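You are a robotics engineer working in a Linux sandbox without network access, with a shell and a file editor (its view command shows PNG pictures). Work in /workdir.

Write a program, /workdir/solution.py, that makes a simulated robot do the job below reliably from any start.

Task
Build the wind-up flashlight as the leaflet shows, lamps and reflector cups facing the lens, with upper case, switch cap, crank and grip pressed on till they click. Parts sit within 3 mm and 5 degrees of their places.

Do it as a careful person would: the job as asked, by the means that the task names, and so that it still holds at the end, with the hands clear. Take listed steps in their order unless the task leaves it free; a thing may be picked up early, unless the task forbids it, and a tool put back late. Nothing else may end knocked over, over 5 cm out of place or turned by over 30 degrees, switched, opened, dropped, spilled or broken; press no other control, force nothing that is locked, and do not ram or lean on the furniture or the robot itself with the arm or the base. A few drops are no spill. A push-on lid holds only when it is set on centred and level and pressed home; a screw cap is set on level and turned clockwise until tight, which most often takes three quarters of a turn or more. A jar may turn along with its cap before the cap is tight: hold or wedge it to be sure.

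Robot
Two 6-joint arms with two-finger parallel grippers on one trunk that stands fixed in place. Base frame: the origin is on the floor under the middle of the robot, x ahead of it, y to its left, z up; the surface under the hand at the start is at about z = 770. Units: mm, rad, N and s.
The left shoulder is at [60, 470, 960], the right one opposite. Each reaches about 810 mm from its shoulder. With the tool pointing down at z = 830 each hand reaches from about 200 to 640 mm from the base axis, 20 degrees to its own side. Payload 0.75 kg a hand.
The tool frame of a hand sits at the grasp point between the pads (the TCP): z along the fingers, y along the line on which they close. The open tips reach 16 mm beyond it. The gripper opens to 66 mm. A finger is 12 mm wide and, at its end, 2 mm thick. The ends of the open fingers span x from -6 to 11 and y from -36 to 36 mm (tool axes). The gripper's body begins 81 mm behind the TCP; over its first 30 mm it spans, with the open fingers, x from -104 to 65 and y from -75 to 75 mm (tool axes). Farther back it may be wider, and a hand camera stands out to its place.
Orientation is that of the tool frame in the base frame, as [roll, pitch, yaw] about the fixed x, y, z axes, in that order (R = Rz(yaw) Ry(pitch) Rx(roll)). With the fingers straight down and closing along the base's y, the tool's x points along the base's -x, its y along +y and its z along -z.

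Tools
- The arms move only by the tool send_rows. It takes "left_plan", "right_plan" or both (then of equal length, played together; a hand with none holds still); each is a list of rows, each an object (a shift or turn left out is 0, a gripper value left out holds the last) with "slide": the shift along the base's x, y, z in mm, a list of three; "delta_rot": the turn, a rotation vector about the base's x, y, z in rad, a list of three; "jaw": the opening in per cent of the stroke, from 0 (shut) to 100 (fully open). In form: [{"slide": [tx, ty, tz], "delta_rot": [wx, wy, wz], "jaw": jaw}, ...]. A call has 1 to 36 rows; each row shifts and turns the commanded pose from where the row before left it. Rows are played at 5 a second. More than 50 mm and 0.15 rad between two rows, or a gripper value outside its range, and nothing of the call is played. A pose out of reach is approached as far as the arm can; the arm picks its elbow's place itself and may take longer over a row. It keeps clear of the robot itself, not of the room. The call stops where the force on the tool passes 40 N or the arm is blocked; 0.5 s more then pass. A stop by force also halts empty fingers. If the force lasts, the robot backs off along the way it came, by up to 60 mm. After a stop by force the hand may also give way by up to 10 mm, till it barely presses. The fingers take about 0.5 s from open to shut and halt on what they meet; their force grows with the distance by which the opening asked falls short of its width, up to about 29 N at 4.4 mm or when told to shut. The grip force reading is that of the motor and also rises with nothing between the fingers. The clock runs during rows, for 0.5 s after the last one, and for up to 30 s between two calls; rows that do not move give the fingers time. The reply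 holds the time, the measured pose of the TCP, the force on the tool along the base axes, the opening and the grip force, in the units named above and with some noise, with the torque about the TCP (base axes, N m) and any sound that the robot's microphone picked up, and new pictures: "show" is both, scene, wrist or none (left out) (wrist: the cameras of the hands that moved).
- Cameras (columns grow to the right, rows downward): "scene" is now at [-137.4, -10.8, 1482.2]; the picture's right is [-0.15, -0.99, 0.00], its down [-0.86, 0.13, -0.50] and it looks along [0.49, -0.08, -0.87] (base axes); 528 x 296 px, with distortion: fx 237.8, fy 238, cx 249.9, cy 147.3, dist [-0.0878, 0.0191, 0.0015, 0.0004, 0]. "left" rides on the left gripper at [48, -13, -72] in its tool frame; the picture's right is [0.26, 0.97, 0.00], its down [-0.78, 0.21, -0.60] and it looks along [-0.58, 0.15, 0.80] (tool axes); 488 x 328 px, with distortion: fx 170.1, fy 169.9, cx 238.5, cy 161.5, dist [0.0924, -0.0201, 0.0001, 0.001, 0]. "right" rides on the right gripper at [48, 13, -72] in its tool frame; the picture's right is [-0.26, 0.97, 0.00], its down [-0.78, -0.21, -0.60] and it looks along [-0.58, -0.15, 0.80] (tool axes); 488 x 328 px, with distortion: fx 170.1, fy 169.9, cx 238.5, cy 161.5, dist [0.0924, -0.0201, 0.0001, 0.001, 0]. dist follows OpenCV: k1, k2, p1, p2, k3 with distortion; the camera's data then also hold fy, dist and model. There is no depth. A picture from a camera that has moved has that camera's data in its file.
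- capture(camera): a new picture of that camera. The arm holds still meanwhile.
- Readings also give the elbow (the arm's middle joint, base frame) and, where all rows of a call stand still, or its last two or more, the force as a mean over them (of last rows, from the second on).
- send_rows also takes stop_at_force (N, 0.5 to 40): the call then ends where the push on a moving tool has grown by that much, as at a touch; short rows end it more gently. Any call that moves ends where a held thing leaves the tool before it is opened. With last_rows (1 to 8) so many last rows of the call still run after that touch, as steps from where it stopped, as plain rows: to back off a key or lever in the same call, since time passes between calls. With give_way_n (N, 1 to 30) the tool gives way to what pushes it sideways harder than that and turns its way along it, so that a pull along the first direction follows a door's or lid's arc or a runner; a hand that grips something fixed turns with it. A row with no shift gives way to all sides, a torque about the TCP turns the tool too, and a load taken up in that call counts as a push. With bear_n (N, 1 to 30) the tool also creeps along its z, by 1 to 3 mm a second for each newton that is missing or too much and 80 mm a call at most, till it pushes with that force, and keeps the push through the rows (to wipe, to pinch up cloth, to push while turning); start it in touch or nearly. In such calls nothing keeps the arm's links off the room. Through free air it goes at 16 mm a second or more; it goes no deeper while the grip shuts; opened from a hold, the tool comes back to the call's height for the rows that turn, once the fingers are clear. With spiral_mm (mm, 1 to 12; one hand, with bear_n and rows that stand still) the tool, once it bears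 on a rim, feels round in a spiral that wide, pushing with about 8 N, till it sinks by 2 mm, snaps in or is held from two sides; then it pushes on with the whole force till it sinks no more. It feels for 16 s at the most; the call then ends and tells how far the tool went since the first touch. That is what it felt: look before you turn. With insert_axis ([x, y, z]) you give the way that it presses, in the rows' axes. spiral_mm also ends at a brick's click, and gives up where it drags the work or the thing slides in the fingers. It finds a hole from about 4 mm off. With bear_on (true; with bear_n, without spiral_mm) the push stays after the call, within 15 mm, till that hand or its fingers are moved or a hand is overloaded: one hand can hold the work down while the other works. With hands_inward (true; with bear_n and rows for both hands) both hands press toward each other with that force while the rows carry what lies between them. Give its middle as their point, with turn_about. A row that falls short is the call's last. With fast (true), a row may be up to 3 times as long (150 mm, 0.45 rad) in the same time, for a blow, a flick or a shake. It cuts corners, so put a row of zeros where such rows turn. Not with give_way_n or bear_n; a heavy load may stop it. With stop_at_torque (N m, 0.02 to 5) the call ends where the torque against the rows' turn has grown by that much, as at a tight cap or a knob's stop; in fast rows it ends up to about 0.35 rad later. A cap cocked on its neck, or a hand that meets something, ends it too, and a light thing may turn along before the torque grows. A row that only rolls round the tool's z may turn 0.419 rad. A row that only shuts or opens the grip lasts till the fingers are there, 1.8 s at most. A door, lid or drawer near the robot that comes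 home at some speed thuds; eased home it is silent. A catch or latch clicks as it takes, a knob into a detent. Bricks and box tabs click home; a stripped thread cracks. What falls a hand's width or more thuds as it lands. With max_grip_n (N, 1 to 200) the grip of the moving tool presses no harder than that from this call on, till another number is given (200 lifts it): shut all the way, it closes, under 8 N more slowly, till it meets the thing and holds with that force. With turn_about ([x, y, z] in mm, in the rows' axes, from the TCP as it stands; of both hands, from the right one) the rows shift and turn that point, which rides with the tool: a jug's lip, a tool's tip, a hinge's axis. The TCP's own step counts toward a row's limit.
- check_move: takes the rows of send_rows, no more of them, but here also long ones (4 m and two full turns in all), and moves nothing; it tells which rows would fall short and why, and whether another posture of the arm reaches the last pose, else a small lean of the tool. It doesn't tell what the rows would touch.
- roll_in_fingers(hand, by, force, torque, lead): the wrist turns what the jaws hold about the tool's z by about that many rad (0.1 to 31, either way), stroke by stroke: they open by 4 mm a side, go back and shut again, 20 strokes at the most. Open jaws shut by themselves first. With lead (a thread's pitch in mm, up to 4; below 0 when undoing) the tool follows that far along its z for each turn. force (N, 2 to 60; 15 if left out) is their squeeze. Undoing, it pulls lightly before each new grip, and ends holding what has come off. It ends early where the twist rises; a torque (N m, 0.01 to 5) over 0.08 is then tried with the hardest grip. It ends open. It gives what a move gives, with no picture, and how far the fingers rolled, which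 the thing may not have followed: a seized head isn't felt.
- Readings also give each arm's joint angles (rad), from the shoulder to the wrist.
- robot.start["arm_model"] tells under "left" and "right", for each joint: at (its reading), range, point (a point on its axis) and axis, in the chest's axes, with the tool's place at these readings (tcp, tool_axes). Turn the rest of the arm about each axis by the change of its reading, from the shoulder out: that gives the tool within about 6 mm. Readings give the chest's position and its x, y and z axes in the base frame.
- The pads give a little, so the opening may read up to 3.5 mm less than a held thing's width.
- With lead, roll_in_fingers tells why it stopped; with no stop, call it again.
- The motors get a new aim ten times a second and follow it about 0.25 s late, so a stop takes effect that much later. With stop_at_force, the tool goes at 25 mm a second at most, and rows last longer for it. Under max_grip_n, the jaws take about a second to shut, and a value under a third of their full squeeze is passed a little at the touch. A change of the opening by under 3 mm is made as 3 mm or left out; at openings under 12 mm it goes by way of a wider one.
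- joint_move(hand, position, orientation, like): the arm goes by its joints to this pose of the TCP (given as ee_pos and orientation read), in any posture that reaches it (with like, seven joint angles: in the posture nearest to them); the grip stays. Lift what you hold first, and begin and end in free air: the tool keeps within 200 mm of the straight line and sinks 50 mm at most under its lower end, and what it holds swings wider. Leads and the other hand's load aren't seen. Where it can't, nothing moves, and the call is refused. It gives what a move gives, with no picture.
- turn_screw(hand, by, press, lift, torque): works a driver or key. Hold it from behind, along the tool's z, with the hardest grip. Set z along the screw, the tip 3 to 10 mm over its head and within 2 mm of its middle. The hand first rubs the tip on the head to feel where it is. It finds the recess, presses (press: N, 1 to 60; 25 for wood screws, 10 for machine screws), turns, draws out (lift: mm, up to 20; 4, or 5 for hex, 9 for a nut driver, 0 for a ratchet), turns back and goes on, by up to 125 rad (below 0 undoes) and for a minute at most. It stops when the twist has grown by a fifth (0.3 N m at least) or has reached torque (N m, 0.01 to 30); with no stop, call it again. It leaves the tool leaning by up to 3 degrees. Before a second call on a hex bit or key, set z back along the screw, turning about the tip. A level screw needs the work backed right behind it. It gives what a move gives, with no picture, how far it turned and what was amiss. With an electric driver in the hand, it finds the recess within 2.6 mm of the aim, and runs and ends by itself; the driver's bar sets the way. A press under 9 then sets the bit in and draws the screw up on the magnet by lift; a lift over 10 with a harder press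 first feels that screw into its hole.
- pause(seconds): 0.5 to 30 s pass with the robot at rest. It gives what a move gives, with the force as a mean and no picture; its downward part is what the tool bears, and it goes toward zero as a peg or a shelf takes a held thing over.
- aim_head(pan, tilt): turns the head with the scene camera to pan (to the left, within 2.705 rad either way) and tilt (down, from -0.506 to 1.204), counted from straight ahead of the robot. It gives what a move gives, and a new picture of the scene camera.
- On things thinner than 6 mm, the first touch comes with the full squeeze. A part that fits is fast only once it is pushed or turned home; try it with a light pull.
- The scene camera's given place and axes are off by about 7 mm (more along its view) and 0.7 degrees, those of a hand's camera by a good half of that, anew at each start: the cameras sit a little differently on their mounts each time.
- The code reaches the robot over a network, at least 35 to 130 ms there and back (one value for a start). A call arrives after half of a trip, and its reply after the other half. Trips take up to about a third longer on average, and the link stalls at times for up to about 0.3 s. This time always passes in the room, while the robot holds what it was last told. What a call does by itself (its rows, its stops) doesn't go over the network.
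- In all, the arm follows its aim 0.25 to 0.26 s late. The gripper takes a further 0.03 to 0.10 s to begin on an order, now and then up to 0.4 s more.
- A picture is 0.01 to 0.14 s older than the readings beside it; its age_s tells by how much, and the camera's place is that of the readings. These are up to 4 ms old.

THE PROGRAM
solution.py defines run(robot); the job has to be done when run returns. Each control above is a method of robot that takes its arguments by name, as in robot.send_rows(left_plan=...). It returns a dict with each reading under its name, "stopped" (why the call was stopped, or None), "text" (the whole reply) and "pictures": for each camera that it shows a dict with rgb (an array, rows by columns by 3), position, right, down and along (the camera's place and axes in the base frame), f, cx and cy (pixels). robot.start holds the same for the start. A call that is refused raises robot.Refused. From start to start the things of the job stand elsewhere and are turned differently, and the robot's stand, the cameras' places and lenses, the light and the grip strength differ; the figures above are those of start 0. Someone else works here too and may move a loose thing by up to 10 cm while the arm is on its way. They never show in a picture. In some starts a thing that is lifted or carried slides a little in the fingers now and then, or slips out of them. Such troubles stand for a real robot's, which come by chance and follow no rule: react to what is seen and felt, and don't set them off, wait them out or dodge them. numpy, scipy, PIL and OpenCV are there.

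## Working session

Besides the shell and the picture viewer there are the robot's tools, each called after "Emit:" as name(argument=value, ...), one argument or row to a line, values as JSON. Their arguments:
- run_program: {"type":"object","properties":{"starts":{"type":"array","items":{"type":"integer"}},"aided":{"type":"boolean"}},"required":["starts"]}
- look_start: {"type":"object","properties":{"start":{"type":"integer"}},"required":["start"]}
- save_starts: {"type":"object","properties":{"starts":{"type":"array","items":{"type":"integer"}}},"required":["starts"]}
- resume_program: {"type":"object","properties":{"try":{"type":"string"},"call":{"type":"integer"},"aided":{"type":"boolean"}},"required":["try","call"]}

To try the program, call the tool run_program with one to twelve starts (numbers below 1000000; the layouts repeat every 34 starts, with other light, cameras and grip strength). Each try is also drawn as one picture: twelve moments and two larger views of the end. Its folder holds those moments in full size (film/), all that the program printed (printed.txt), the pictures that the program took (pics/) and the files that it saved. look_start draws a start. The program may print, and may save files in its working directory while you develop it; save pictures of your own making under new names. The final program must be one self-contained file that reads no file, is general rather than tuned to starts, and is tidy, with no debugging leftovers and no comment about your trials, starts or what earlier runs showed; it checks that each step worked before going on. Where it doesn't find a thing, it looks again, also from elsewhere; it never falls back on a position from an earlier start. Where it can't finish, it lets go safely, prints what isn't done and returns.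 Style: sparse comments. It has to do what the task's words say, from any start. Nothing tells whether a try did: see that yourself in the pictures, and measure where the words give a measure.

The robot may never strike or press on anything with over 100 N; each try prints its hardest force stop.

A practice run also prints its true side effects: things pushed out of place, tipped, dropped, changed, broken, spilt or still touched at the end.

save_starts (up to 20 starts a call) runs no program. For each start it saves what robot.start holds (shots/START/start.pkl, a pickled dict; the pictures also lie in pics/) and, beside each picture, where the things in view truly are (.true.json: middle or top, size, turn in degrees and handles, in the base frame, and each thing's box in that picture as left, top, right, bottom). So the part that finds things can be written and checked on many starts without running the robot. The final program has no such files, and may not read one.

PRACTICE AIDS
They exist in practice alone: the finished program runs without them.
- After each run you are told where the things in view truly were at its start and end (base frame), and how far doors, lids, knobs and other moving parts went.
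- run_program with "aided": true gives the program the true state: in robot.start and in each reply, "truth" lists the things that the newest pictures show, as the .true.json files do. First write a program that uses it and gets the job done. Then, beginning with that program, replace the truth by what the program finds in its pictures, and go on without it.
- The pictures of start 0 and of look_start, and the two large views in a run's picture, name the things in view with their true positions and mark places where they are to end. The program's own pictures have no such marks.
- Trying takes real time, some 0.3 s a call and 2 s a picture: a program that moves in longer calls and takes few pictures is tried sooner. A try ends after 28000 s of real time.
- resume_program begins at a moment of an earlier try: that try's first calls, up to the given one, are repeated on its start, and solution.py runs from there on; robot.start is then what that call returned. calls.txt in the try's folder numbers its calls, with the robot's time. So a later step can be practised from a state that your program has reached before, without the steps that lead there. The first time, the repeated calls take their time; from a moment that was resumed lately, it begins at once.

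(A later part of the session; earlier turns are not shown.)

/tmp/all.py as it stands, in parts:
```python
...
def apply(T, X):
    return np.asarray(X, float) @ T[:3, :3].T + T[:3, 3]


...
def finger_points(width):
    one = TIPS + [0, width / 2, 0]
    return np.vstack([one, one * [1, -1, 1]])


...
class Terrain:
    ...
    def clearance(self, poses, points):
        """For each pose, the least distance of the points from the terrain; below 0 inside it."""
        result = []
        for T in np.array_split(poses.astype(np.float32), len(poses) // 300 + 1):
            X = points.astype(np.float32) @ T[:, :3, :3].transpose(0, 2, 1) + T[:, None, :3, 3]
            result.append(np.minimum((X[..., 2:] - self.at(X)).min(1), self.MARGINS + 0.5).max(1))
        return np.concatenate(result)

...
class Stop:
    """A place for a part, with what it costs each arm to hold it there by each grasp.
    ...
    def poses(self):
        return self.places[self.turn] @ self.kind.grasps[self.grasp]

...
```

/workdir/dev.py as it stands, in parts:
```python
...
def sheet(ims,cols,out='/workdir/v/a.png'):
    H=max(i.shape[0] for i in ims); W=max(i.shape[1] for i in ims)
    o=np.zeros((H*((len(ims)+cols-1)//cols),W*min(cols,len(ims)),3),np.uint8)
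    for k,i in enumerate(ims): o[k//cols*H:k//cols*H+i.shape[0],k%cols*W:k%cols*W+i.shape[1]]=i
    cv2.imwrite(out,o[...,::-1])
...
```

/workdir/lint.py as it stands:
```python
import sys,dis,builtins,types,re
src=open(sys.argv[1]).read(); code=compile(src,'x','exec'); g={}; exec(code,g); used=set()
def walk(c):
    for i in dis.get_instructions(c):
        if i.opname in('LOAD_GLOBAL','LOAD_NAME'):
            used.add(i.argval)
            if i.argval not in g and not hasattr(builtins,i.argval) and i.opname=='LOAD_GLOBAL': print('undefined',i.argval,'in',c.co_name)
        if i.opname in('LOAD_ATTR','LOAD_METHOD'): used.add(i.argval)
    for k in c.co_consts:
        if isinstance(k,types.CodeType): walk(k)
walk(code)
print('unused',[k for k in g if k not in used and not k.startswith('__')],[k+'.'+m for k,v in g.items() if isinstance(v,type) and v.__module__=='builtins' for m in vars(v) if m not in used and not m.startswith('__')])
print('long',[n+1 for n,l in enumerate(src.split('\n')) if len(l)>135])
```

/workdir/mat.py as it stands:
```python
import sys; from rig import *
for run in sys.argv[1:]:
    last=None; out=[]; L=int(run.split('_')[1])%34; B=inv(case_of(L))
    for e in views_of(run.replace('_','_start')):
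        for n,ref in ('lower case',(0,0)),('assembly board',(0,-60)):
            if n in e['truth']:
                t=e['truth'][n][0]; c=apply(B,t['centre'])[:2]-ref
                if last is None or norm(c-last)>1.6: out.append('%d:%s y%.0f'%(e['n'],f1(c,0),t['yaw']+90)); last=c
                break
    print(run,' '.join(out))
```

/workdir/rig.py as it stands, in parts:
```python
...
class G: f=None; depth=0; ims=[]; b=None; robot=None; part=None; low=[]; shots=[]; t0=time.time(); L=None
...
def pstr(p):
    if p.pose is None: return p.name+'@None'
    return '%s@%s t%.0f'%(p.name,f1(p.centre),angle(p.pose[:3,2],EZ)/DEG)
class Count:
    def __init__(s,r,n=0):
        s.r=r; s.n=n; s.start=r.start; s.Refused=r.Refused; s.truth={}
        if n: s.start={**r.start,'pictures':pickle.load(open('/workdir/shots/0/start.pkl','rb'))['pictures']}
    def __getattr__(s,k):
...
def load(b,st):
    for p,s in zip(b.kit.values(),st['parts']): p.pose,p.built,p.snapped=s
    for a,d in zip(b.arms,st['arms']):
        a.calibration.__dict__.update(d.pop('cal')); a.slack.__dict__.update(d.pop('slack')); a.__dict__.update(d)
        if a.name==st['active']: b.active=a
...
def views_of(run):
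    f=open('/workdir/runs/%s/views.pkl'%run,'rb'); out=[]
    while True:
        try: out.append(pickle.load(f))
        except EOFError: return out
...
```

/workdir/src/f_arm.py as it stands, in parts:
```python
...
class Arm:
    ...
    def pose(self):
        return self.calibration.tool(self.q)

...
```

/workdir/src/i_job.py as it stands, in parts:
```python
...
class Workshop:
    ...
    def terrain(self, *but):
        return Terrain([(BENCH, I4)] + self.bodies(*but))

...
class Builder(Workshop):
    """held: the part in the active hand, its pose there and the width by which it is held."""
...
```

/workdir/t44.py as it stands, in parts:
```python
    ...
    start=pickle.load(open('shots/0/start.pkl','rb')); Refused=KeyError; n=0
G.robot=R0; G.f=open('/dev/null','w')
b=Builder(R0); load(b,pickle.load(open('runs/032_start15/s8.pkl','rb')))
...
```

```bash
cd /workdir
python lv.py 032_2 424 560 0 | cut -c1-150 | head -40; grep -h "place_view score" runs/032_*/log.txt | awk '{print $5}' | python -c "
import sys,numpy as np; v=np.array([float(x) for x in sys.stdin]); print(np.histogram(v,np.arange(0,.6,.04))[0])"
```

```text
425 < track True lamp board@50.7,0.1,19.3 t0 TRUE 51.0,0.0,19.0 t0 mis 0.8,0.1,0.5
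425 ==== DONE lamp board@50.7,0.1,19.3 t0 TRUE 51.0,0.0,19.0 t0 mis 0.8,0.1,0.5
425 SAVED s7 425
425 ==== BUILD reflector robot time 828 real 776 cpu 80 MB 339
432 < inspect True reflector@171.8,73.5,-3.0 t90 TRUE 171.0,73.0,-3.0 t90
432 > make_room reflector@171.8,73.5,-3.0 t90
439 < inspect True lens@195.4,0.1,15.9 t1 TRUE 195.0,0.0,15.0 t0
446 < inspect True grip@87.5,-50.9,7.3 t90 TRUE 87.0,-51.0,7.0 t90
446 > grasp right grip@87.5,-50.9,7.3 t90 T(13.0,0.0,9.1 l90) 14.60
454 ! grasp Trouble('the fingers are blocked')
454 ! move Trouble('the fingers are blocked')
454 ! make_room Trouble('the fingers are blocked')
454 PRINT reflector: the fingers are blocked
461 < inspect True reflector@172.0,73.4,-3.2 t91 TRUE 171.0,73.0,-3.0 t90
461 > make_room reflector@172.0,73.4,-3.2 t91
468 < inspect True lens@197.0,0.1,16.0 t7 TRUE 197.0,0.0,16.0 t8
475 < inspect True grip@87.5,-51.0,7.4 t89 TRUE 87.0,-51.0,7.0 t90
475 > grasp right grip@87.5,-51.0,7.4 t89 T(-12.8,0.0,7.4 l83) 14.60
496 > put_down right T(181.5,-63.2,7.3 l90)
521 < inspect True reflector@172.0,73.5,-3.2 t91 TRUE 171.0,73.0,-3.0 t90
521 > make_room reflector@172.0,73.5,-3.2 t91
528 < inspect True lens@196.9,0.1,16.0 t8 TRUE 197.0,0.0,16.0 t8
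534 < inspect True grip@185.7,-71.1,7.5 t91 TRUE 186.0,-71.0,7.0 t90
534 > grasp right grip@185.7,-71.1,7.5 t91 T(-13.0,0.0,9.1 l90) 14.60
552 > put_down right T(241.5,-24.2,7.3 l90)
[ 70  54  51  56  64  63 102 175 236 300 291 307 237 143]
```

```bash
cd /workdir; python lv.py 032_9 522 720 1 | grep -v "~ \(locate\|inspect\|right_way\)" | cut -c1-200 | head -60
```

```text
532 ~ track lens sup 0.27/0.33 n284 at 72.1,-0.3,20.0 t0.6  TRUE 72.0,-2.0,19.0 t0
532 ~ track lens sup 0.33/0.33 n282 at 72.1,-1.7,20.0 t0.5  TRUE 72.0,-2.0,19.0 t0
532 < track True lens@72.1,-1.7,20.0 t1 TRUE 72.0,-2.0,19.0 t0 mis 1.0,0.7,0.4
532 ==== DONE lens@72.1,-1.7,20.0 t1 TRUE 72.0,-2.0,19.0 t0 mis 1.0,0.7,0.4
532 > review
539 ~ track dynamo sup 0.23/0.21 n147 at -51.5,0.6,15.6 t0.4
539 ~ track dynamo sup 0.32/0.21 n145 at -50.1,-0.2,16.3 t5.0
539 < track True dynamo@-50.1,-0.2,16.3 t5 TRUE -51.0,0.0,16.0 t0 mis 1.1,0.0,5.2
539 ~ track small gear sup 0.42/0.26 n209 at -31.1,-0.1,27.4 t0.7
539 ~ track small gear sup 0.45/0.26 n213 at -30.8,-0.5,27.6 t0.3
539 < track True small gear@-31.1,-0.1,27.4 t1 TRUE -31.0,0.0,26.0 t0 mis 0.7,0.5,1.1
539 ~ track middle gear sup 0.33/0.15 n259 at -7.4,0.1,28.9 t0.3
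539 ~ track middle gear sup 0.34/0.15 n261 at -7.4,-0.1,28.7 t1.8
539 < track True middle gear@-7.4,0.1,28.9 t0 TRUE -7.0,0.0,29.0 t0 mis 0.9,-0.6,0.8
546 ~ track first cell sup 0.17/0.15 n52 at 34.4,14.9,13.4 t0.8
546 ~ track first cell sup 0.23/0.15 n52 at 35.0,14.7,13.5 t1.5
546 < track True first cell@35.0,14.7,13.5 t1 TRUE 35.0,14.0,14.0 t0 mis 0.1,-1.1,1.1
546 ~ track first cell sup 0.18/0.15 n61 at 34.6,-15.2,13.5 t0.5
546 ~ track first cell sup 0.20/0.15 n62 at 35.3,-15.2,13.7 t2.0
546 < track True second cell@34.6,-15.2,13.5 t1 TRUE 35.0,-16.0,14.0 t0 mis 0.6,-0.9,0.6
546 ~ track drive gear sup 0.22/0.15 n381 at 19.1,-0.3,38.9 t0.3
546 ~ track drive gear sup 0.24/0.15 n376 at 19.7,-0.6,39.4 t1.1
546 < track True drive gear@19.1,-0.3,38.9 t0 TRUE 19.0,-1.0,39.0 t0 mis 0.3,-0.7,0.3
546 ~ track lamp board sup 0.20/0.15 n203 at 51.1,0.4,19.7 t1.1
546 ~ track lamp board sup 0.24/0.15 n202 at 51.6,-0.4,19.9 t0.2
546 < track True lamp board@51.6,-0.4,19.9 t0 TRUE 51.0,-1.0,19.0 t0 mis 0.2,0.5,0.5
546 ~ track reflector sup 0.27/0.32 n268 at 61.4,0.5,20.1 t0.4
546 ~ track reflector sup 0.29/0.32 n255 at 62.7,-1.4,22.7 t1.6
546 < track True reflector@61.4,0.5,20.1 t0 TRUE 62.0,0.0,19.0 t0 mis 1.1,0.7,0.4
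546 ~ track lens sup 0.30/0.33 n280 at 72.1,-1.5,20.0 t0.2  TRUE 72.0,-2.0,19.0 t0
546 ~ track lens sup 0.31/0.33 n275 at 72.1,-1.4,20.0 t0.2  TRUE 72.0,-2.0,19.0 t0
546 < track True lens@72.1,-1.5,20.0 t0 TRUE 72.0,-2.0,19.0 t0 mis 1.0,0.6,0.4
546 SAVED s0 546
546 ==== BUILD dynamo robot time 1096 real 1000 cpu 95 MB 344
553 ~ track dynamo sup 0.29/0.21 n166 at -50.2,-0.1,16.1 t5.4  TRUE -51.0,0.0,16.0 t0
553 ~ track dynamo sup 0.33/0.21 n159 at -50.5,-0.0,15.7 t7.1  TRUE -51.0,0.0,16.0 t0
553 < track True dynamo@-50.2,-0.1,16.1 t5 TRUE -51.0,0.0,16.0 t0 mis 1.3,-0.0,5.6
553 > press dynamo@-50.2,-0.1,16.1 t5
562 l lower -50.4,-0.5,29.4 z 29.4|2 28.4|9 28.4|7 28.3|10 > -50.0,0.4 w0.0
566 l push -50.1,0.5,28.5 z 28.5|5 28.5|4 28.3|7 28.6|1 > -49.6,0.1 w0.0
580 ~ track dynamo sup 0.29/0.21 n185 at -50.6,-0.2,15.9 t5.4  TRUE -51.0,0.0,16.0 t0
580 ~ track dynamo sup 0.32/0.21 n190 at -50.9,-0.3,15.8 t3.4  TRUE -51.0,0.0,16.0 t0
580 < track True dynamo@-50.6,-0.2,15.9 t5 TRUE -51.0,0.0,16.0 t0 mis 0.9,-0.0,5.5
580 > grasp left dynamo@-50.6,-0.2,15.9 t5 T(-0.4,0.0,23.0 l0) 24.00
582 ~ grasp dynamo sup 0.19/0.21 n82 at -50.7,-0.3,15.9 t5.5  TRUE -51.0,0.0,16.0 t0
584 ~ grasp dynamo sup 0.18/0.21 n91 at -50.7,-0.2,15.9 t5.5  TRUE -51.0,0.0,16.0 t0
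586 l lower -50.4,-0.3,21.9 z 21.9|2 19.8|2 17.6|2 14.9|2 12.1|2 > -50.7,-0.3 w30.1
592 l grip -50.0,-0.1,10.3 z 10.3|2 > -50.0,-0.1 w22.4
597 ~ in_hand dynamo sup 0.14/0.21 n109 at -51.5,0.1,40.8 t0.1  TRUE -51.0,0.0,41.0 t5
597 ~ in_hand dynamo sup 0.18/0.21 n108 at -52.1,0.1,41.4 t1.7  TRUE -51.0,0.0,41.0 t5
600 ~ in_hand dynamo sup 0.11/0.21 n109 at -49.3,-0.4,27.1 t0.5  TRUE -52.0,-1.0,28.0 t23
600 ~ in_hand dynamo sup 0.19/0.21 n96 at -52.0,-0.3,27.1 t16.9  TRUE -52.0,-1.0,28.0 t23
606 ~ in_hand dynamo sup 0.05/0.21 n82 at -51.5,-1.9,31.0 t0.2  TRUE -54.0,-1.0,32.0 t25
606 ~ in_hand dynamo sup 0.11/0.21 n76 at -54.7,-1.3,31.2 t7.1  TRUE -54.0,-1.0,32.0 t25
609 ~ in_hand dynamo sup 0.09/0.21 n75 at -52.7,0.3,28.3 t0.3  TRUE -52.0,0.0,30.0 t19
609 ~ in_hand dynamo sup 0.12/0.21 n81 at -53.1,0.3,28.9 t1.5  TRUE -52.0,0.0,30.0 t19
618 l lower -51.2,5.3,14.2 z 14.2|5 14.6|9 14.6|10 > -51.6,5.9 w22.4
621 l feel_round -50.7,7.0,13.8 z 13.8|11 > -50.7,7.0 w22.4 the left tool went since the first touch: [0.9, -1.1, -0.5]
622 l lower -50.7,6.8,14.0 z 14.0|5 13.9|4 > -51.0,6.1 w22.4
623 ! insert Trouble('the dynamo does not find its seat')
```

```bash
cd /workdir; cat > off.py <<'EOF'
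from rig import *
class R0:
    start=pickle.load(open('/workdir/shots/0/start.pkl','rb')); Refused=KeyError; n=0; truth={}
G.robot=R0; G.f=open('/dev/null','w')
def at(run,state,n=None):
    run=run.replace('_','_start'); b=Builder(R0); load(b,pickle.load(open('/workdir/runs/%s/%s.pkl'%(run,state),'rb')))
    b.V={e['n']:e for e in views_of(run)}
    if n:
        for p,(T,bu) in zip(b.kit.values(),b.V[n]['parts']): p.pose,p.built=T,bu
    return b
EOF
cat > t45.py <<'EOF'
from off import *
b=at('032_2','s7',435); p=b.kit['reflector']; print(pstr(p),p.pose[:3,:3]); ter=b.terrain(p)
s=Stop(b.arms,p.kind,[(p.pose,0)],PICK_PLAY); P=s.poses(); W=p.kind.widths[s.grasp]
for T,w,c,g in zip(P,W,s.costs.T,s.grasp):
    print(w,g,'z',T[:3,2],'x',T[:3,0],'pad',apply(T,PAD),c,'tips %.1f body %.1f'%(ter.clearance(T[None],finger_points(w+6))[0],ter.clearance(T[None],BODY)[0]))
EOF
python t45.py; ls runs/032_start2/pics | sed -n '218,224p'
```

```text
1332_right.png
1334_right.json
1334_right.png
1336_right.json
1336_right.png
1339_right.json
1339_right.pngTraceback (most recent call last):
  File "/workdir/t45.py", line 2, in <module>
    b=at('032_2','s7',435); p=b.kit['reflector']; print(pstr(p),p.pose[:3,:3]); ter=b.terrain(p)
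  File "/workdir/off.py", line 9, in at
    for p,(T,bu) in zip(b.kit.values(),b.V[n]['parts']): p.pose,p.built=T,bu
                                       ~~~^^^
KeyError: 435
```

```bash
cd /workdir; sed -i 's/zip(b.kit.values(),b.V\[n\]/zip(b.kit.values(),b.V[min(k for k in b.V if k>=n)]/' off.py; python t45.py; python - <<'EOF'
from off import *
b=at('032_2','s7'); ks=[k for k in b.V if 426<=k<=432]; sheet([cv2.imdecode(b.V[k]['png'],1)[::-1,::-1] for k in ks],3)
EOF
```

```text
reflector@171.8,73.5,-3.0 t90 [[-0.01 -0.95  0.31]
 [-0.01  0.31  0.95]
 [-1.    0.   -0.01]]
31 404 z [-0.25  0.07 -0.96] x [-0.92  0.3   0.26] pad [171.02  73.74  -5.89] [inf 1.1] tips -37.1 body 20.5
31 405 z [-0.25  0.07 -0.96] x [ 0.92 -0.3  -0.26] pad [171.02  73.74  -5.89] [ inf 1.73] tips -37.0 body 20.5
31 406 z [-0.37  0.11 -0.92] x [-0.88  0.29  0.39] pad [170.67  73.85  -5.77] [ inf 0.58] tips -36.7 body 20.5
31 407 z [-0.37  0.11 -0.92] x [ 0.88 -0.29 -0.39] pad [170.67  73.85  -5.77] [ inf 0.48] tips -36.5 body 20.5
31 408 z [-0.48  0.15 -0.86] x [-0.82  0.27  0.5 ] pad [170.34  73.97  -5.59] [ inf 0.92] tips -36.3 body 18.0
31 409 z [-0.48  0.15 -0.86] x [ 0.82 -0.27 -0.5 ] pad [170.34  73.97  -5.59] [ inf 0.82] tips -36.0 body 13.4
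31 410 z [-0.58  0.18 -0.79] x [-0.75  0.25  0.61] pad [170.03  74.07  -5.37] [ inf 1.39] tips -35.9 body 8.6
31 411 z [-0.58  0.18 -0.79] x [ 0.75 -0.25 -0.61] pad [170.03  74.07  -5.37] [ inf 1.33] tips -35.6 body 8.5
31 412 z [-0.68  0.22 -0.7 ] x [-0.67  0.22  0.71] pad [169.75  74.16  -5.11] [ inf 2.01] tips -35.6 body 8.5
31 413 z [-0.68  0.22 -0.7 ] x [ 0.67 -0.22 -0.71] pad [169.75  74.16  -5.11] [ inf 1.99] tips -35.2 body 8.5
48 2 z [ 0.03  0.12 -0.99] x [0.31 0.94 0.12] pad [168.93  64.84  -5.91] [ inf 5.58] tips -0.6 body 20.5
48 4 z [ 0.07  0.24 -0.97] x [0.3  0.92 0.25] pad [169.05  65.21  -5.83] [ inf 1.05] tips -1.6 body 20.5
48 5 z [ 0.07  0.24 -0.97] x [-0.3  -0.92 -0.25] pad [169.05  65.21  -5.83] [ inf 1.53] tips -1.4 body 20.5
48 6 z [ 0.11  0.36 -0.93] x [0.29 0.88 0.38] pad [169.17  65.56  -5.71] [ inf 0.53] tips -2.7 body 20.5
48 7 z [ 0.11  0.36 -0.93] x [-0.29 -0.88 -0.38] pad [169.17  65.56  -5.71] [ inf 0.48] tips -2.3 body 20.5
48 8 z [ 0.15  0.47 -0.87] x [0.27 0.83 0.49] pad [169.28  65.9   -5.54] [ inf 0.84] tips -3.7 body 20.5
48 9 z [ 0.15  0.47 -0.87] x [-0.27 -0.83 -0.49] pad [169.28  65.9   -5.54] [ inf 0.79] tips -3.2 body 18.5
48 10 z [ 0.18  0.57 -0.8 ] x [0.25 0.76 0.6 ] pad [169.38  66.21  -5.32] [ inf 1.28] tips -4.7 body 13.7
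48 11 z [ 0.18  0.57 -0.8 ] x [-0.25 -0.76 -0.6 ] pad [169.38  66.21  -5.32] [ inf 1.27] tips -4.1 body 8.5
48 12 z [ 0.22  0.67 -0.71] x [0.22 0.68 0.7 ] pad [169.47  66.49  -5.07] [ inf 1.85] tips -5.7 body 3.5
48 13 z [ 0.22  0.67 -0.71] x [-0.22 -0.68 -0.7 ] pad [169.47  66.49  -5.07] [ inf 1.88] tips -4.9 body 8.5
48 15 z [ 0.24  0.75 -0.61] x [-0.19 -0.58 -0.79] pad [169.55  66.74  -4.77] [inf 2.6] tips -5.8 body -2.9
48 52 z [ 0.03  0.12 -0.99] x [0.31 0.94 0.12] pad [168.    61.99  -5.88] [ inf 4.13] tips -6.6 body 20.5
48 54 z [ 0.07  0.24 -0.97] x [0.3  0.92 0.25] pad [168.12  62.35  -5.81] [ inf 0.84] tips -7.1 body 20.5
48 55 z [ 0.07  0.24 -0.97] x [-0.3  -0.92 -0.25] pad [168.12  62.35  -5.81] [ inf 1.24] tips -7.1 body 20.5
48 56 z [ 0.11  0.36 -0.93] x [0.29 0.88 0.38] pad [168.23  62.71  -5.69] [ inf 0.52] tips -5.2 body 20.5
48 57 z [ 0.11  0.36 -0.93] x [-0.29 -0.88 -0.38] pad [168.23  62.71  -5.69] [ inf 0.46] tips -5.0 body 20.5
48 58 z [ 0.15  0.47 -0.87] x [0.27 0.83 0.49] pad [168.34  63.04  -5.52] [ inf 0.84] tips -5.9 body 20.5
48 59 z [ 0.15  0.47 -0.87] x [-0.27 -0.83 -0.49] pad [168.34  63.04  -5.52] [ inf 0.79] tips -5.6 body 18.5
48 60 z [ 0.18  0.57 -0.8 ] x [0.25 0.76 0.6 ] pad [168.45  63.36  -5.3 ] [ inf 1.28] tips -6.5 body 13.7
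48 61 z [ 0.18  0.57 -0.8 ] x [-0.25 -0.76 -0.6 ] pad [168.45  63.36  -5.3 ] [ inf 1.27] tips -6.2 body 8.5
48 62 z [ 0.22  0.67 -0.71] x [0.22 0.68 0.7 ] pad [168.54  63.64  -5.04] [ inf 1.85] tips -7.1 body 2.1
48 63 z [ 0.22  0.67 -0.71] x [-0.22 -0.68 -0.7 ] pad [168.54  63.64  -5.04] [ inf 1.88] tips -6.8 body 10.8
48 65 z [ 0.24  0.75 -0.61] x [-0.19 -0.58 -0.79] pad [168.62  63.88  -4.75] [inf 2.6] tips -7.3 body -2.9
31 388 z [-0.68  0.22 -0.7 ] x [ 0.67 -0.22 -0.71] pad [169.75  74.16  -5.11] [ inf 1.99] tips -35.2 body 8.5
31 389 z [-0.68  0.22 -0.7 ] x [-0.67  0.22  0.71] pad [169.75  74.16  -5.11] [ inf 2.01] tips -35.6 body 8.5
31 390 z [-0.58  0.18 -0.79] x [ 0.75 -0.25 -0.61] pad [170.03  74.07  -5.37] [ inf 1.33] tips -35.6 body 8.5
31 391 z [-0.58  0.18 -0.79] x [-0.75  0.25  0.61] pad [170.03  74.07  -5.37] [ inf 1.39] tips -35.9 body 8.6
31 392 z [-0.48  0.15 -0.86] x [ 0.82 -0.27 -0.5 ] pad [170.34  73.97  -5.59] [ inf 0.82] tips -36.0 body 13.4
31 393 z [-0.48  0.15 -0.86] x [-0.82  0.27  0.5 ] pad [170.34  73.97  -5.59] [ inf 0.92] tips -36.3 body 18.0
31 394 z [-0.37  0.11 -0.92] x [ 0.88 -0.29 -0.39] pad [170.67  73.85  -5.77] [ inf 0.48] tips -36.5 body 20.5
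31 395 z [-0.37  0.11 -0.92] x [-0.88  0.29  0.39] pad [170.67  73.85  -5.77] [ inf 0.58] tips -36.7 body 20.5
31 396 z [-0.25  0.07 -0.96] x [ 0.92 -0.3  -0.26] pad [171.02  73.74  -5.89] [ inf 1.73] tips -37.0 body 20.5
31 397 z [-0.25  0.07 -0.96] x [-0.92  0.3   0.26] pad [171.02  73.74  -5.89] [inf 1.1] tips -37.1 body 20.5
```

View /workdir/v/a.png

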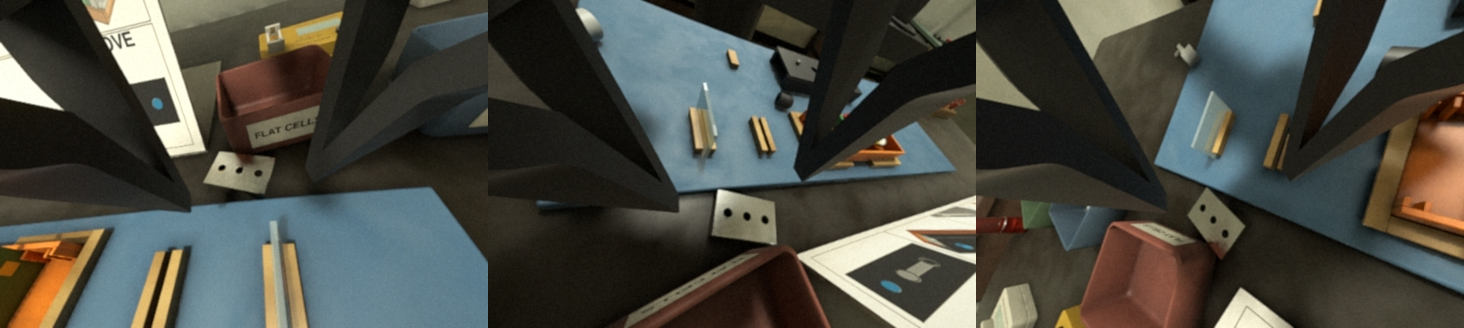

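```bash
cd /workdir; wc -l src/*.py
```

```text
    87 src/a_geom.py
   126 src/b_shape.py
   291 src/c_view.py
   167 src/d_models.py
   112 src/e_kinematics.py
   219 src/f_arm.py
   267 src/g_plan.py
   240 src/h_search.py
   547 src/i_job.py
  2056 total
[ctx8] started Dec31 01:48. i_job rewritten (untested at start). harness = rig.py (logs to log.txt, ovN.png, sK.pkl)
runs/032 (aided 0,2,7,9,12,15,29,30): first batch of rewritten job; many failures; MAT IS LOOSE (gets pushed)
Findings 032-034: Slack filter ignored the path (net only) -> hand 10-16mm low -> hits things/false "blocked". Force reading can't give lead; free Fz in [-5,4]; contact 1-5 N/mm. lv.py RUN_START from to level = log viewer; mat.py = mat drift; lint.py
```

```bash
cd /workdir; cat src/f_arm.py
```

```text
# ---------------------------------------------------------------- one arm

class Trouble(Exception):
    """A step that did not work."""


class Slack:
    """How far each joint's command leads it within its friction band, tracked by a particle filter."""
    BAND = np.array([3, 14, 8, 3, 4, 3]) * 1e-3

    def __init__(self, n=400):
        self.random = np.random.default_rng(1)
        self.band = self.BAND[:, None] * np.exp(0.3 * self.random.normal(size=(6, n)))
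        self.forget()

    def forget(self):
        self.lead = self.band * self.random.uniform(-1, 1, self.band.shape)

    def follow(self, ordered, moved, seconds, noise, free):
        """Updates the particles after a move. When the tool is not free, the lead beyond the band is a push."""
        shape = self.band.shape
        lead = self.lead + ordered[:, None] + noise @ self.random.normal(size=(noise.shape[1], shape[1]))
        if not free:
            self.lead = lead - moved[:, None]
            return
        held = np.clip(lead, -self.band, self.band) * np.exp(-seconds / 17)
        off = (lead - held - moved[:, None]) / (0.0006 + 0.05 * np.abs(moved[:, None]))
        weight = np.cumsum((1 + off ** 2 / 4) ** -2.5, 1)
        picks = np.array([np.searchsorted(w, (np.arange(shape[1]) + 0.5) / shape[1] * w[-1]) for w in weight])
        self.lead = np.take_along_axis(held, picks, 1)
        usual = self.BAND[:, None]
        band = np.take_along_axis(self.band, picks, 1)
        self.band = usual * (band / usual) ** 0.995 * np.exp(0.025 * self.random.normal(size=shape))

    def best_shift(self, to_joints, to_miss, miss):
        """The shift of the command that is likeliest to remove a miss."""
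        band, lead = self.band[:, ::8], self.lead[:, ::8]
        best = np.linalg.solve(to_miss @ to_joints, miss)
        for width in 5.0, 2.5, 1.2, 0.6, 0.3, 0.15:
            shifts = best + width * np.r_[np.zeros((1, 3)), self.random.normal(size=(150, 3))]
            ahead = lead + (shifts @ to_joints.T)[..., None]
            gain = to_miss @ (ahead - 0.95 * np.clip(ahead, -band, band))
            cost = ((gain.mean(2) - miss) ** 2 + 0.4 * gain.var(2)).sum(1) + 0.004 * (shifts ** 2).sum(1)
            best = shifts[cost.argmin()]
        return best


def straight(start, end):
    """Poses along a straight move that slows down at its end."""
    d = gap(end, start)
    size = max(norm(d[:3]) / 12, norm(d[3:]) / 0.08)
    n = int(size) + 2 if size > 0.05 else 0
    return [nudge(start, d * (1 - (1 - (k + 1) / n) ** 1.6)) for k in range(n)]


class Arm:
    STIFFNESS = np.array([43, 265, 227, 10, 37, 10]) * 1e3

    def __init__(self, robot, name):
        self.robot, self.name, self.side = robot, name, 1 if name == 'right' else -1
        self.calibration, self.slack = Calibration(self.side), Slack()
        self.gains, self.snaps = np.ones(3), 0
        self.read(robot.start)
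        self.mount = inv(forward(self.side, self.q) @ self.calibration.flange()) @ View(robot.start['pictures'][name]).pose

    def read(self, reply):
        self.reply, self.time = reply, reply['time']
        self.q = read_joints(self.name, reply)
        self.width, self.force = reply[self.name + '_width'], reply[self.name + '_contact_force'][2]
        self.snaps += any(line.startswith('heard') and 'snap' in line for line in reply['text'].splitlines())

    @property
    def pose(self):
        return self.calibration.tool(self.q)

    def sag(self, q):
        return chain(self.side, q)[1][2] * [0, 4.2e-5, 2.5e-5, 0, 0, 0]

    def aim(self, aims, **options):
        """Moves the joints' commands from the first of aims through the others."""
        poses = [forward(self.side, q + self.sag(q)) for q in aims]
        return self.send(list(map(gap, poses[1:], poses)), aims[-1] - aims[0], **options)

    def send(self, steps, ordered=np.zeros(6), jaw=None, free=True, jaw_step=0, **options):
        """Plays steps (shift and turn) that change the joints' commands by ordered."""
        rows = []
        for k, d in enumerate(steps):
            n = int(max(norm(d[:3]) / 48, norm(d[3:]) / 0.145)) + 1
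            rows += [dict(slide=(d[:3] / n).tolist(), delta_rot=(d[3:] / n).tolist()) for _ in range(n)]
            if k == jaw_step and jaw is not None:
                rows[-n]['jaw'] = float(np.clip(jaw / 0.66, 0, 100))
        q, then = self.q, self.time
        for k in range(0, len(rows), 36):
            try:
                self.read(self.robot.send_rows(**{self.name + '_plan': rows[k:k + 36]}, **options))
            except self.robot.Refused as refusal:
                raise Trouble(refusal)
            stopped = self.reply['stopped']
            if stopped or 'out of reach' in self.reply['text']:
                self.slack.forget()
                if stopped and 'now the measured one' in stopped:
                    self.slack.lead[:] = -self.sag(self.q)[:, None]
                if stopped and free:
                    raise Trouble(stopped)
                return
        rough = np.linalg.pinv(chain(self.side, self.q)[1])[:, 3:] * 0.004 * np.any(np.array(steps)[:, 3:])
        noise = np.c_[np.diag(0.0005 * np.any(steps) + 0.004 * np.abs(ordered)), rough]
        self.slack.follow(ordered, self.q - q, min(self.time - then - 0.2 * len(rows), 20), noise, free)

    def follow(self, path, **options):
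        """Goes along joint angles, taking up the slack wherever a joint turns round."""
        path = np.vstack([self.q, path])
        band, leads = self.slack.band.mean(1), [self.slack.lead.mean(1)]
        for step in np.diff(path, axis=0):
            leads.append(np.clip(leads[-1] + 6 * step, -0.9 * band, 0.9 * band))
        self.aim(path + leads, **options)

    def to_joints(self):
        return np.linalg.pinv(chain(self.side, self.q + self.slack.lead.mean(1))[1])[:, :3]

    def slide(self, shifts, **options):
        """Pure shifts of the command; they are carried out more finely than turns."""
        return self.send([np.r_[d, 0, 0, 0] for d in shifts], self.to_joints() @ np.sum(shifts, 0), **options)

    def line(self, T, **options):
        self.follow([self.calibration.joints(S) for S in straight(self.pose, T) or [T]], **options)

    def step(self, point, goal, weights=(1, 1, 0.5), **options):
        """One fine step that brings a point of the tool to a goal."""
        here = apply(self.pose, point)
        W = np.diag(weights)
        J = self.calibration.tool(self.q, here)[1][:3, :6]
        d = self.slack.best_shift(self.to_joints(), W @ J, W @ (goal - here))
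        return self.slide([0.75 * d, 0.25 * d] if norm(d) > 3 else [d], **options)

    def settle(self, point, goal, tolerance=0.35, tries=6):
        for _ in range(tries):
            if norm((goal - apply(self.pose, point)) * [1, 1, 0.4]) < tolerance:
                return
            self.step(point, goal)
        if norm((goal - apply(self.pose, point)) * [1, 1, 0.4]) > 2.5:
            raise Trouble('the hand does not get there')

    def lower(self, point, goal, depth):
        """Lowers a point of the tool over a goal until it is down to depth or blocked; returns its height."""
        heights, stalls = [apply(self.pose, point)[2] - goal[2]], 0
        while heights[-1] > depth + 0.4 and stalls < 2 and self.force < 12 and len(heights) < 25:
            self.step(point, goal + EZ * max(heights[-1] - 2.2, depth - 0.6), free=False)
            heights.append(apply(self.pose, point)[2] - goal[2])
            stalls = stalls + 1 if heights[-2] - heights[-1] < 0.3 else 0
        return heights[-1]

    def rise(self, height):
        start = apply(self.pose, PAD)
        for z in np.linspace(0, 1, int(height / 5) + 2)[1:] ** 1.3 * height:
            self.step(PAD, start + EZ * z, free=z > 4)

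    def travel(self, T, lift, jaw=None):
        """A move by the joints, raised wherever lift(pose) asks for it."""
        joints, tool = self.calibration.joints, self.calibration.tool
        start, end = (shift(z=lift(S)) @ S for S in (self.pose, T))
        q0, q1 = joints(start), joints(end)
        poses = [tool(q0 + (q1 - q0) * t) for t in np.linspace(0, 1, 13)]
        n = int(sum(max(norm(d[:3]) / 30, norm(d[3:]) / 0.1) for d in map(gap, poses[1:], poses))) + 3
        t = np.arange(1, n) / n
        poses = [tool(q0 + (q1 - q0) * k) for k in 0.35 * t + 0.65 * t * t * (3 - 2 * t)]
        lifts = np.array([lift(S) for S in poses])
        poses = [shift(z=(lifts - 8 * np.abs(np.arange(n - 1) - k)).max()) @ S for k, S in enumerate(poses)]
        up = straight(self.pose, start)
        self.follow([joints(S) for S in up + poses + [end] + straight(end, T)], jaw=jaw, jaw_step=len(up))

    def lead_to(self, lead):
        self.aim(self.q + np.r_[np.linspace(self.slack.lead.mean(1), lead, 4), [lead] * 2], free=False)

    def bear(self, point, force):
        """Loads the joints so that a point of the tool, which is in touch, pushes down with a force."""
        upward = self.calibration.tool(self.q, apply(self.pose, point))[1][2, :6]
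        self.lead_to(self.slack.lead.mean(1) - upward * np.clip(force - self.force, -20, 6) / self.STIFFNESS)

    def push(self, point, limit, floor):
        """Pushes down ever harder, up to a snap, a force or a height, and eases off again."""
        snaps = self.snaps
        for force in np.minimum(np.arange(5, limit + 8, 3.5), limit):
            self.bear(point, force)
            if self.snaps > snaps or self.reply['stopped'] or apply(self.pose, point)[2] < floor:
                break
        for _ in range(5):
            if self.force > 5:
                self.bear(point, self.force / 2)

    def feel_round(self):
        self.send(np.zeros((2, 6)), free=False, bear_n=4, spiral_mm=3, insert_axis=[0, 0, -1])
        self.slack.lead[:] = 0

    def grip(self, width, **options):
        self.send(np.zeros((3, 6)), jaw=width, free=False, **options)

    def shot(self, free=True):
        self.send(np.zeros((1, 6)), show='wrist', free=free)
        return self.reply['pictures'][self.name], self.q, self.width

    def view(self, picture, q, width):
        view = View(picture, self.gains)
        view.pose = self.calibration.tool(q) @ self.mount
        view.bodies = [(Shape(fingers(width), 50), inv(self.mount))]
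        return view

    def find_fingers(self, shots):
        """Colour gains and the camera's true place on the hand, from shots with open fingers."""
        pictures, q, _ = zip(*shots)
        self.gains = np.median([g for g in map(white_balance, pictures) if g is not None], 0)
        given = [inv(forward(self.side, a)) @ View(p).pose for p, a in zip(pictures, q)]
        view = View({**pictures[0], 'rgb': np.mean([p['rgb'] for p in pictures], 0)}, self.gains)
        view.pose = inv(self.calibration.flange()) @ nudge(given[0], np.mean([gap(T, given[0]) for T in given], 0))
        fit = hunt([view], Shape(fingers(self.width)[:4]), np.eye(4), spread(3.5, 0.5), tries=24)
        self.mount = inv(fit.T) @ view.pose
        return fit.score
```

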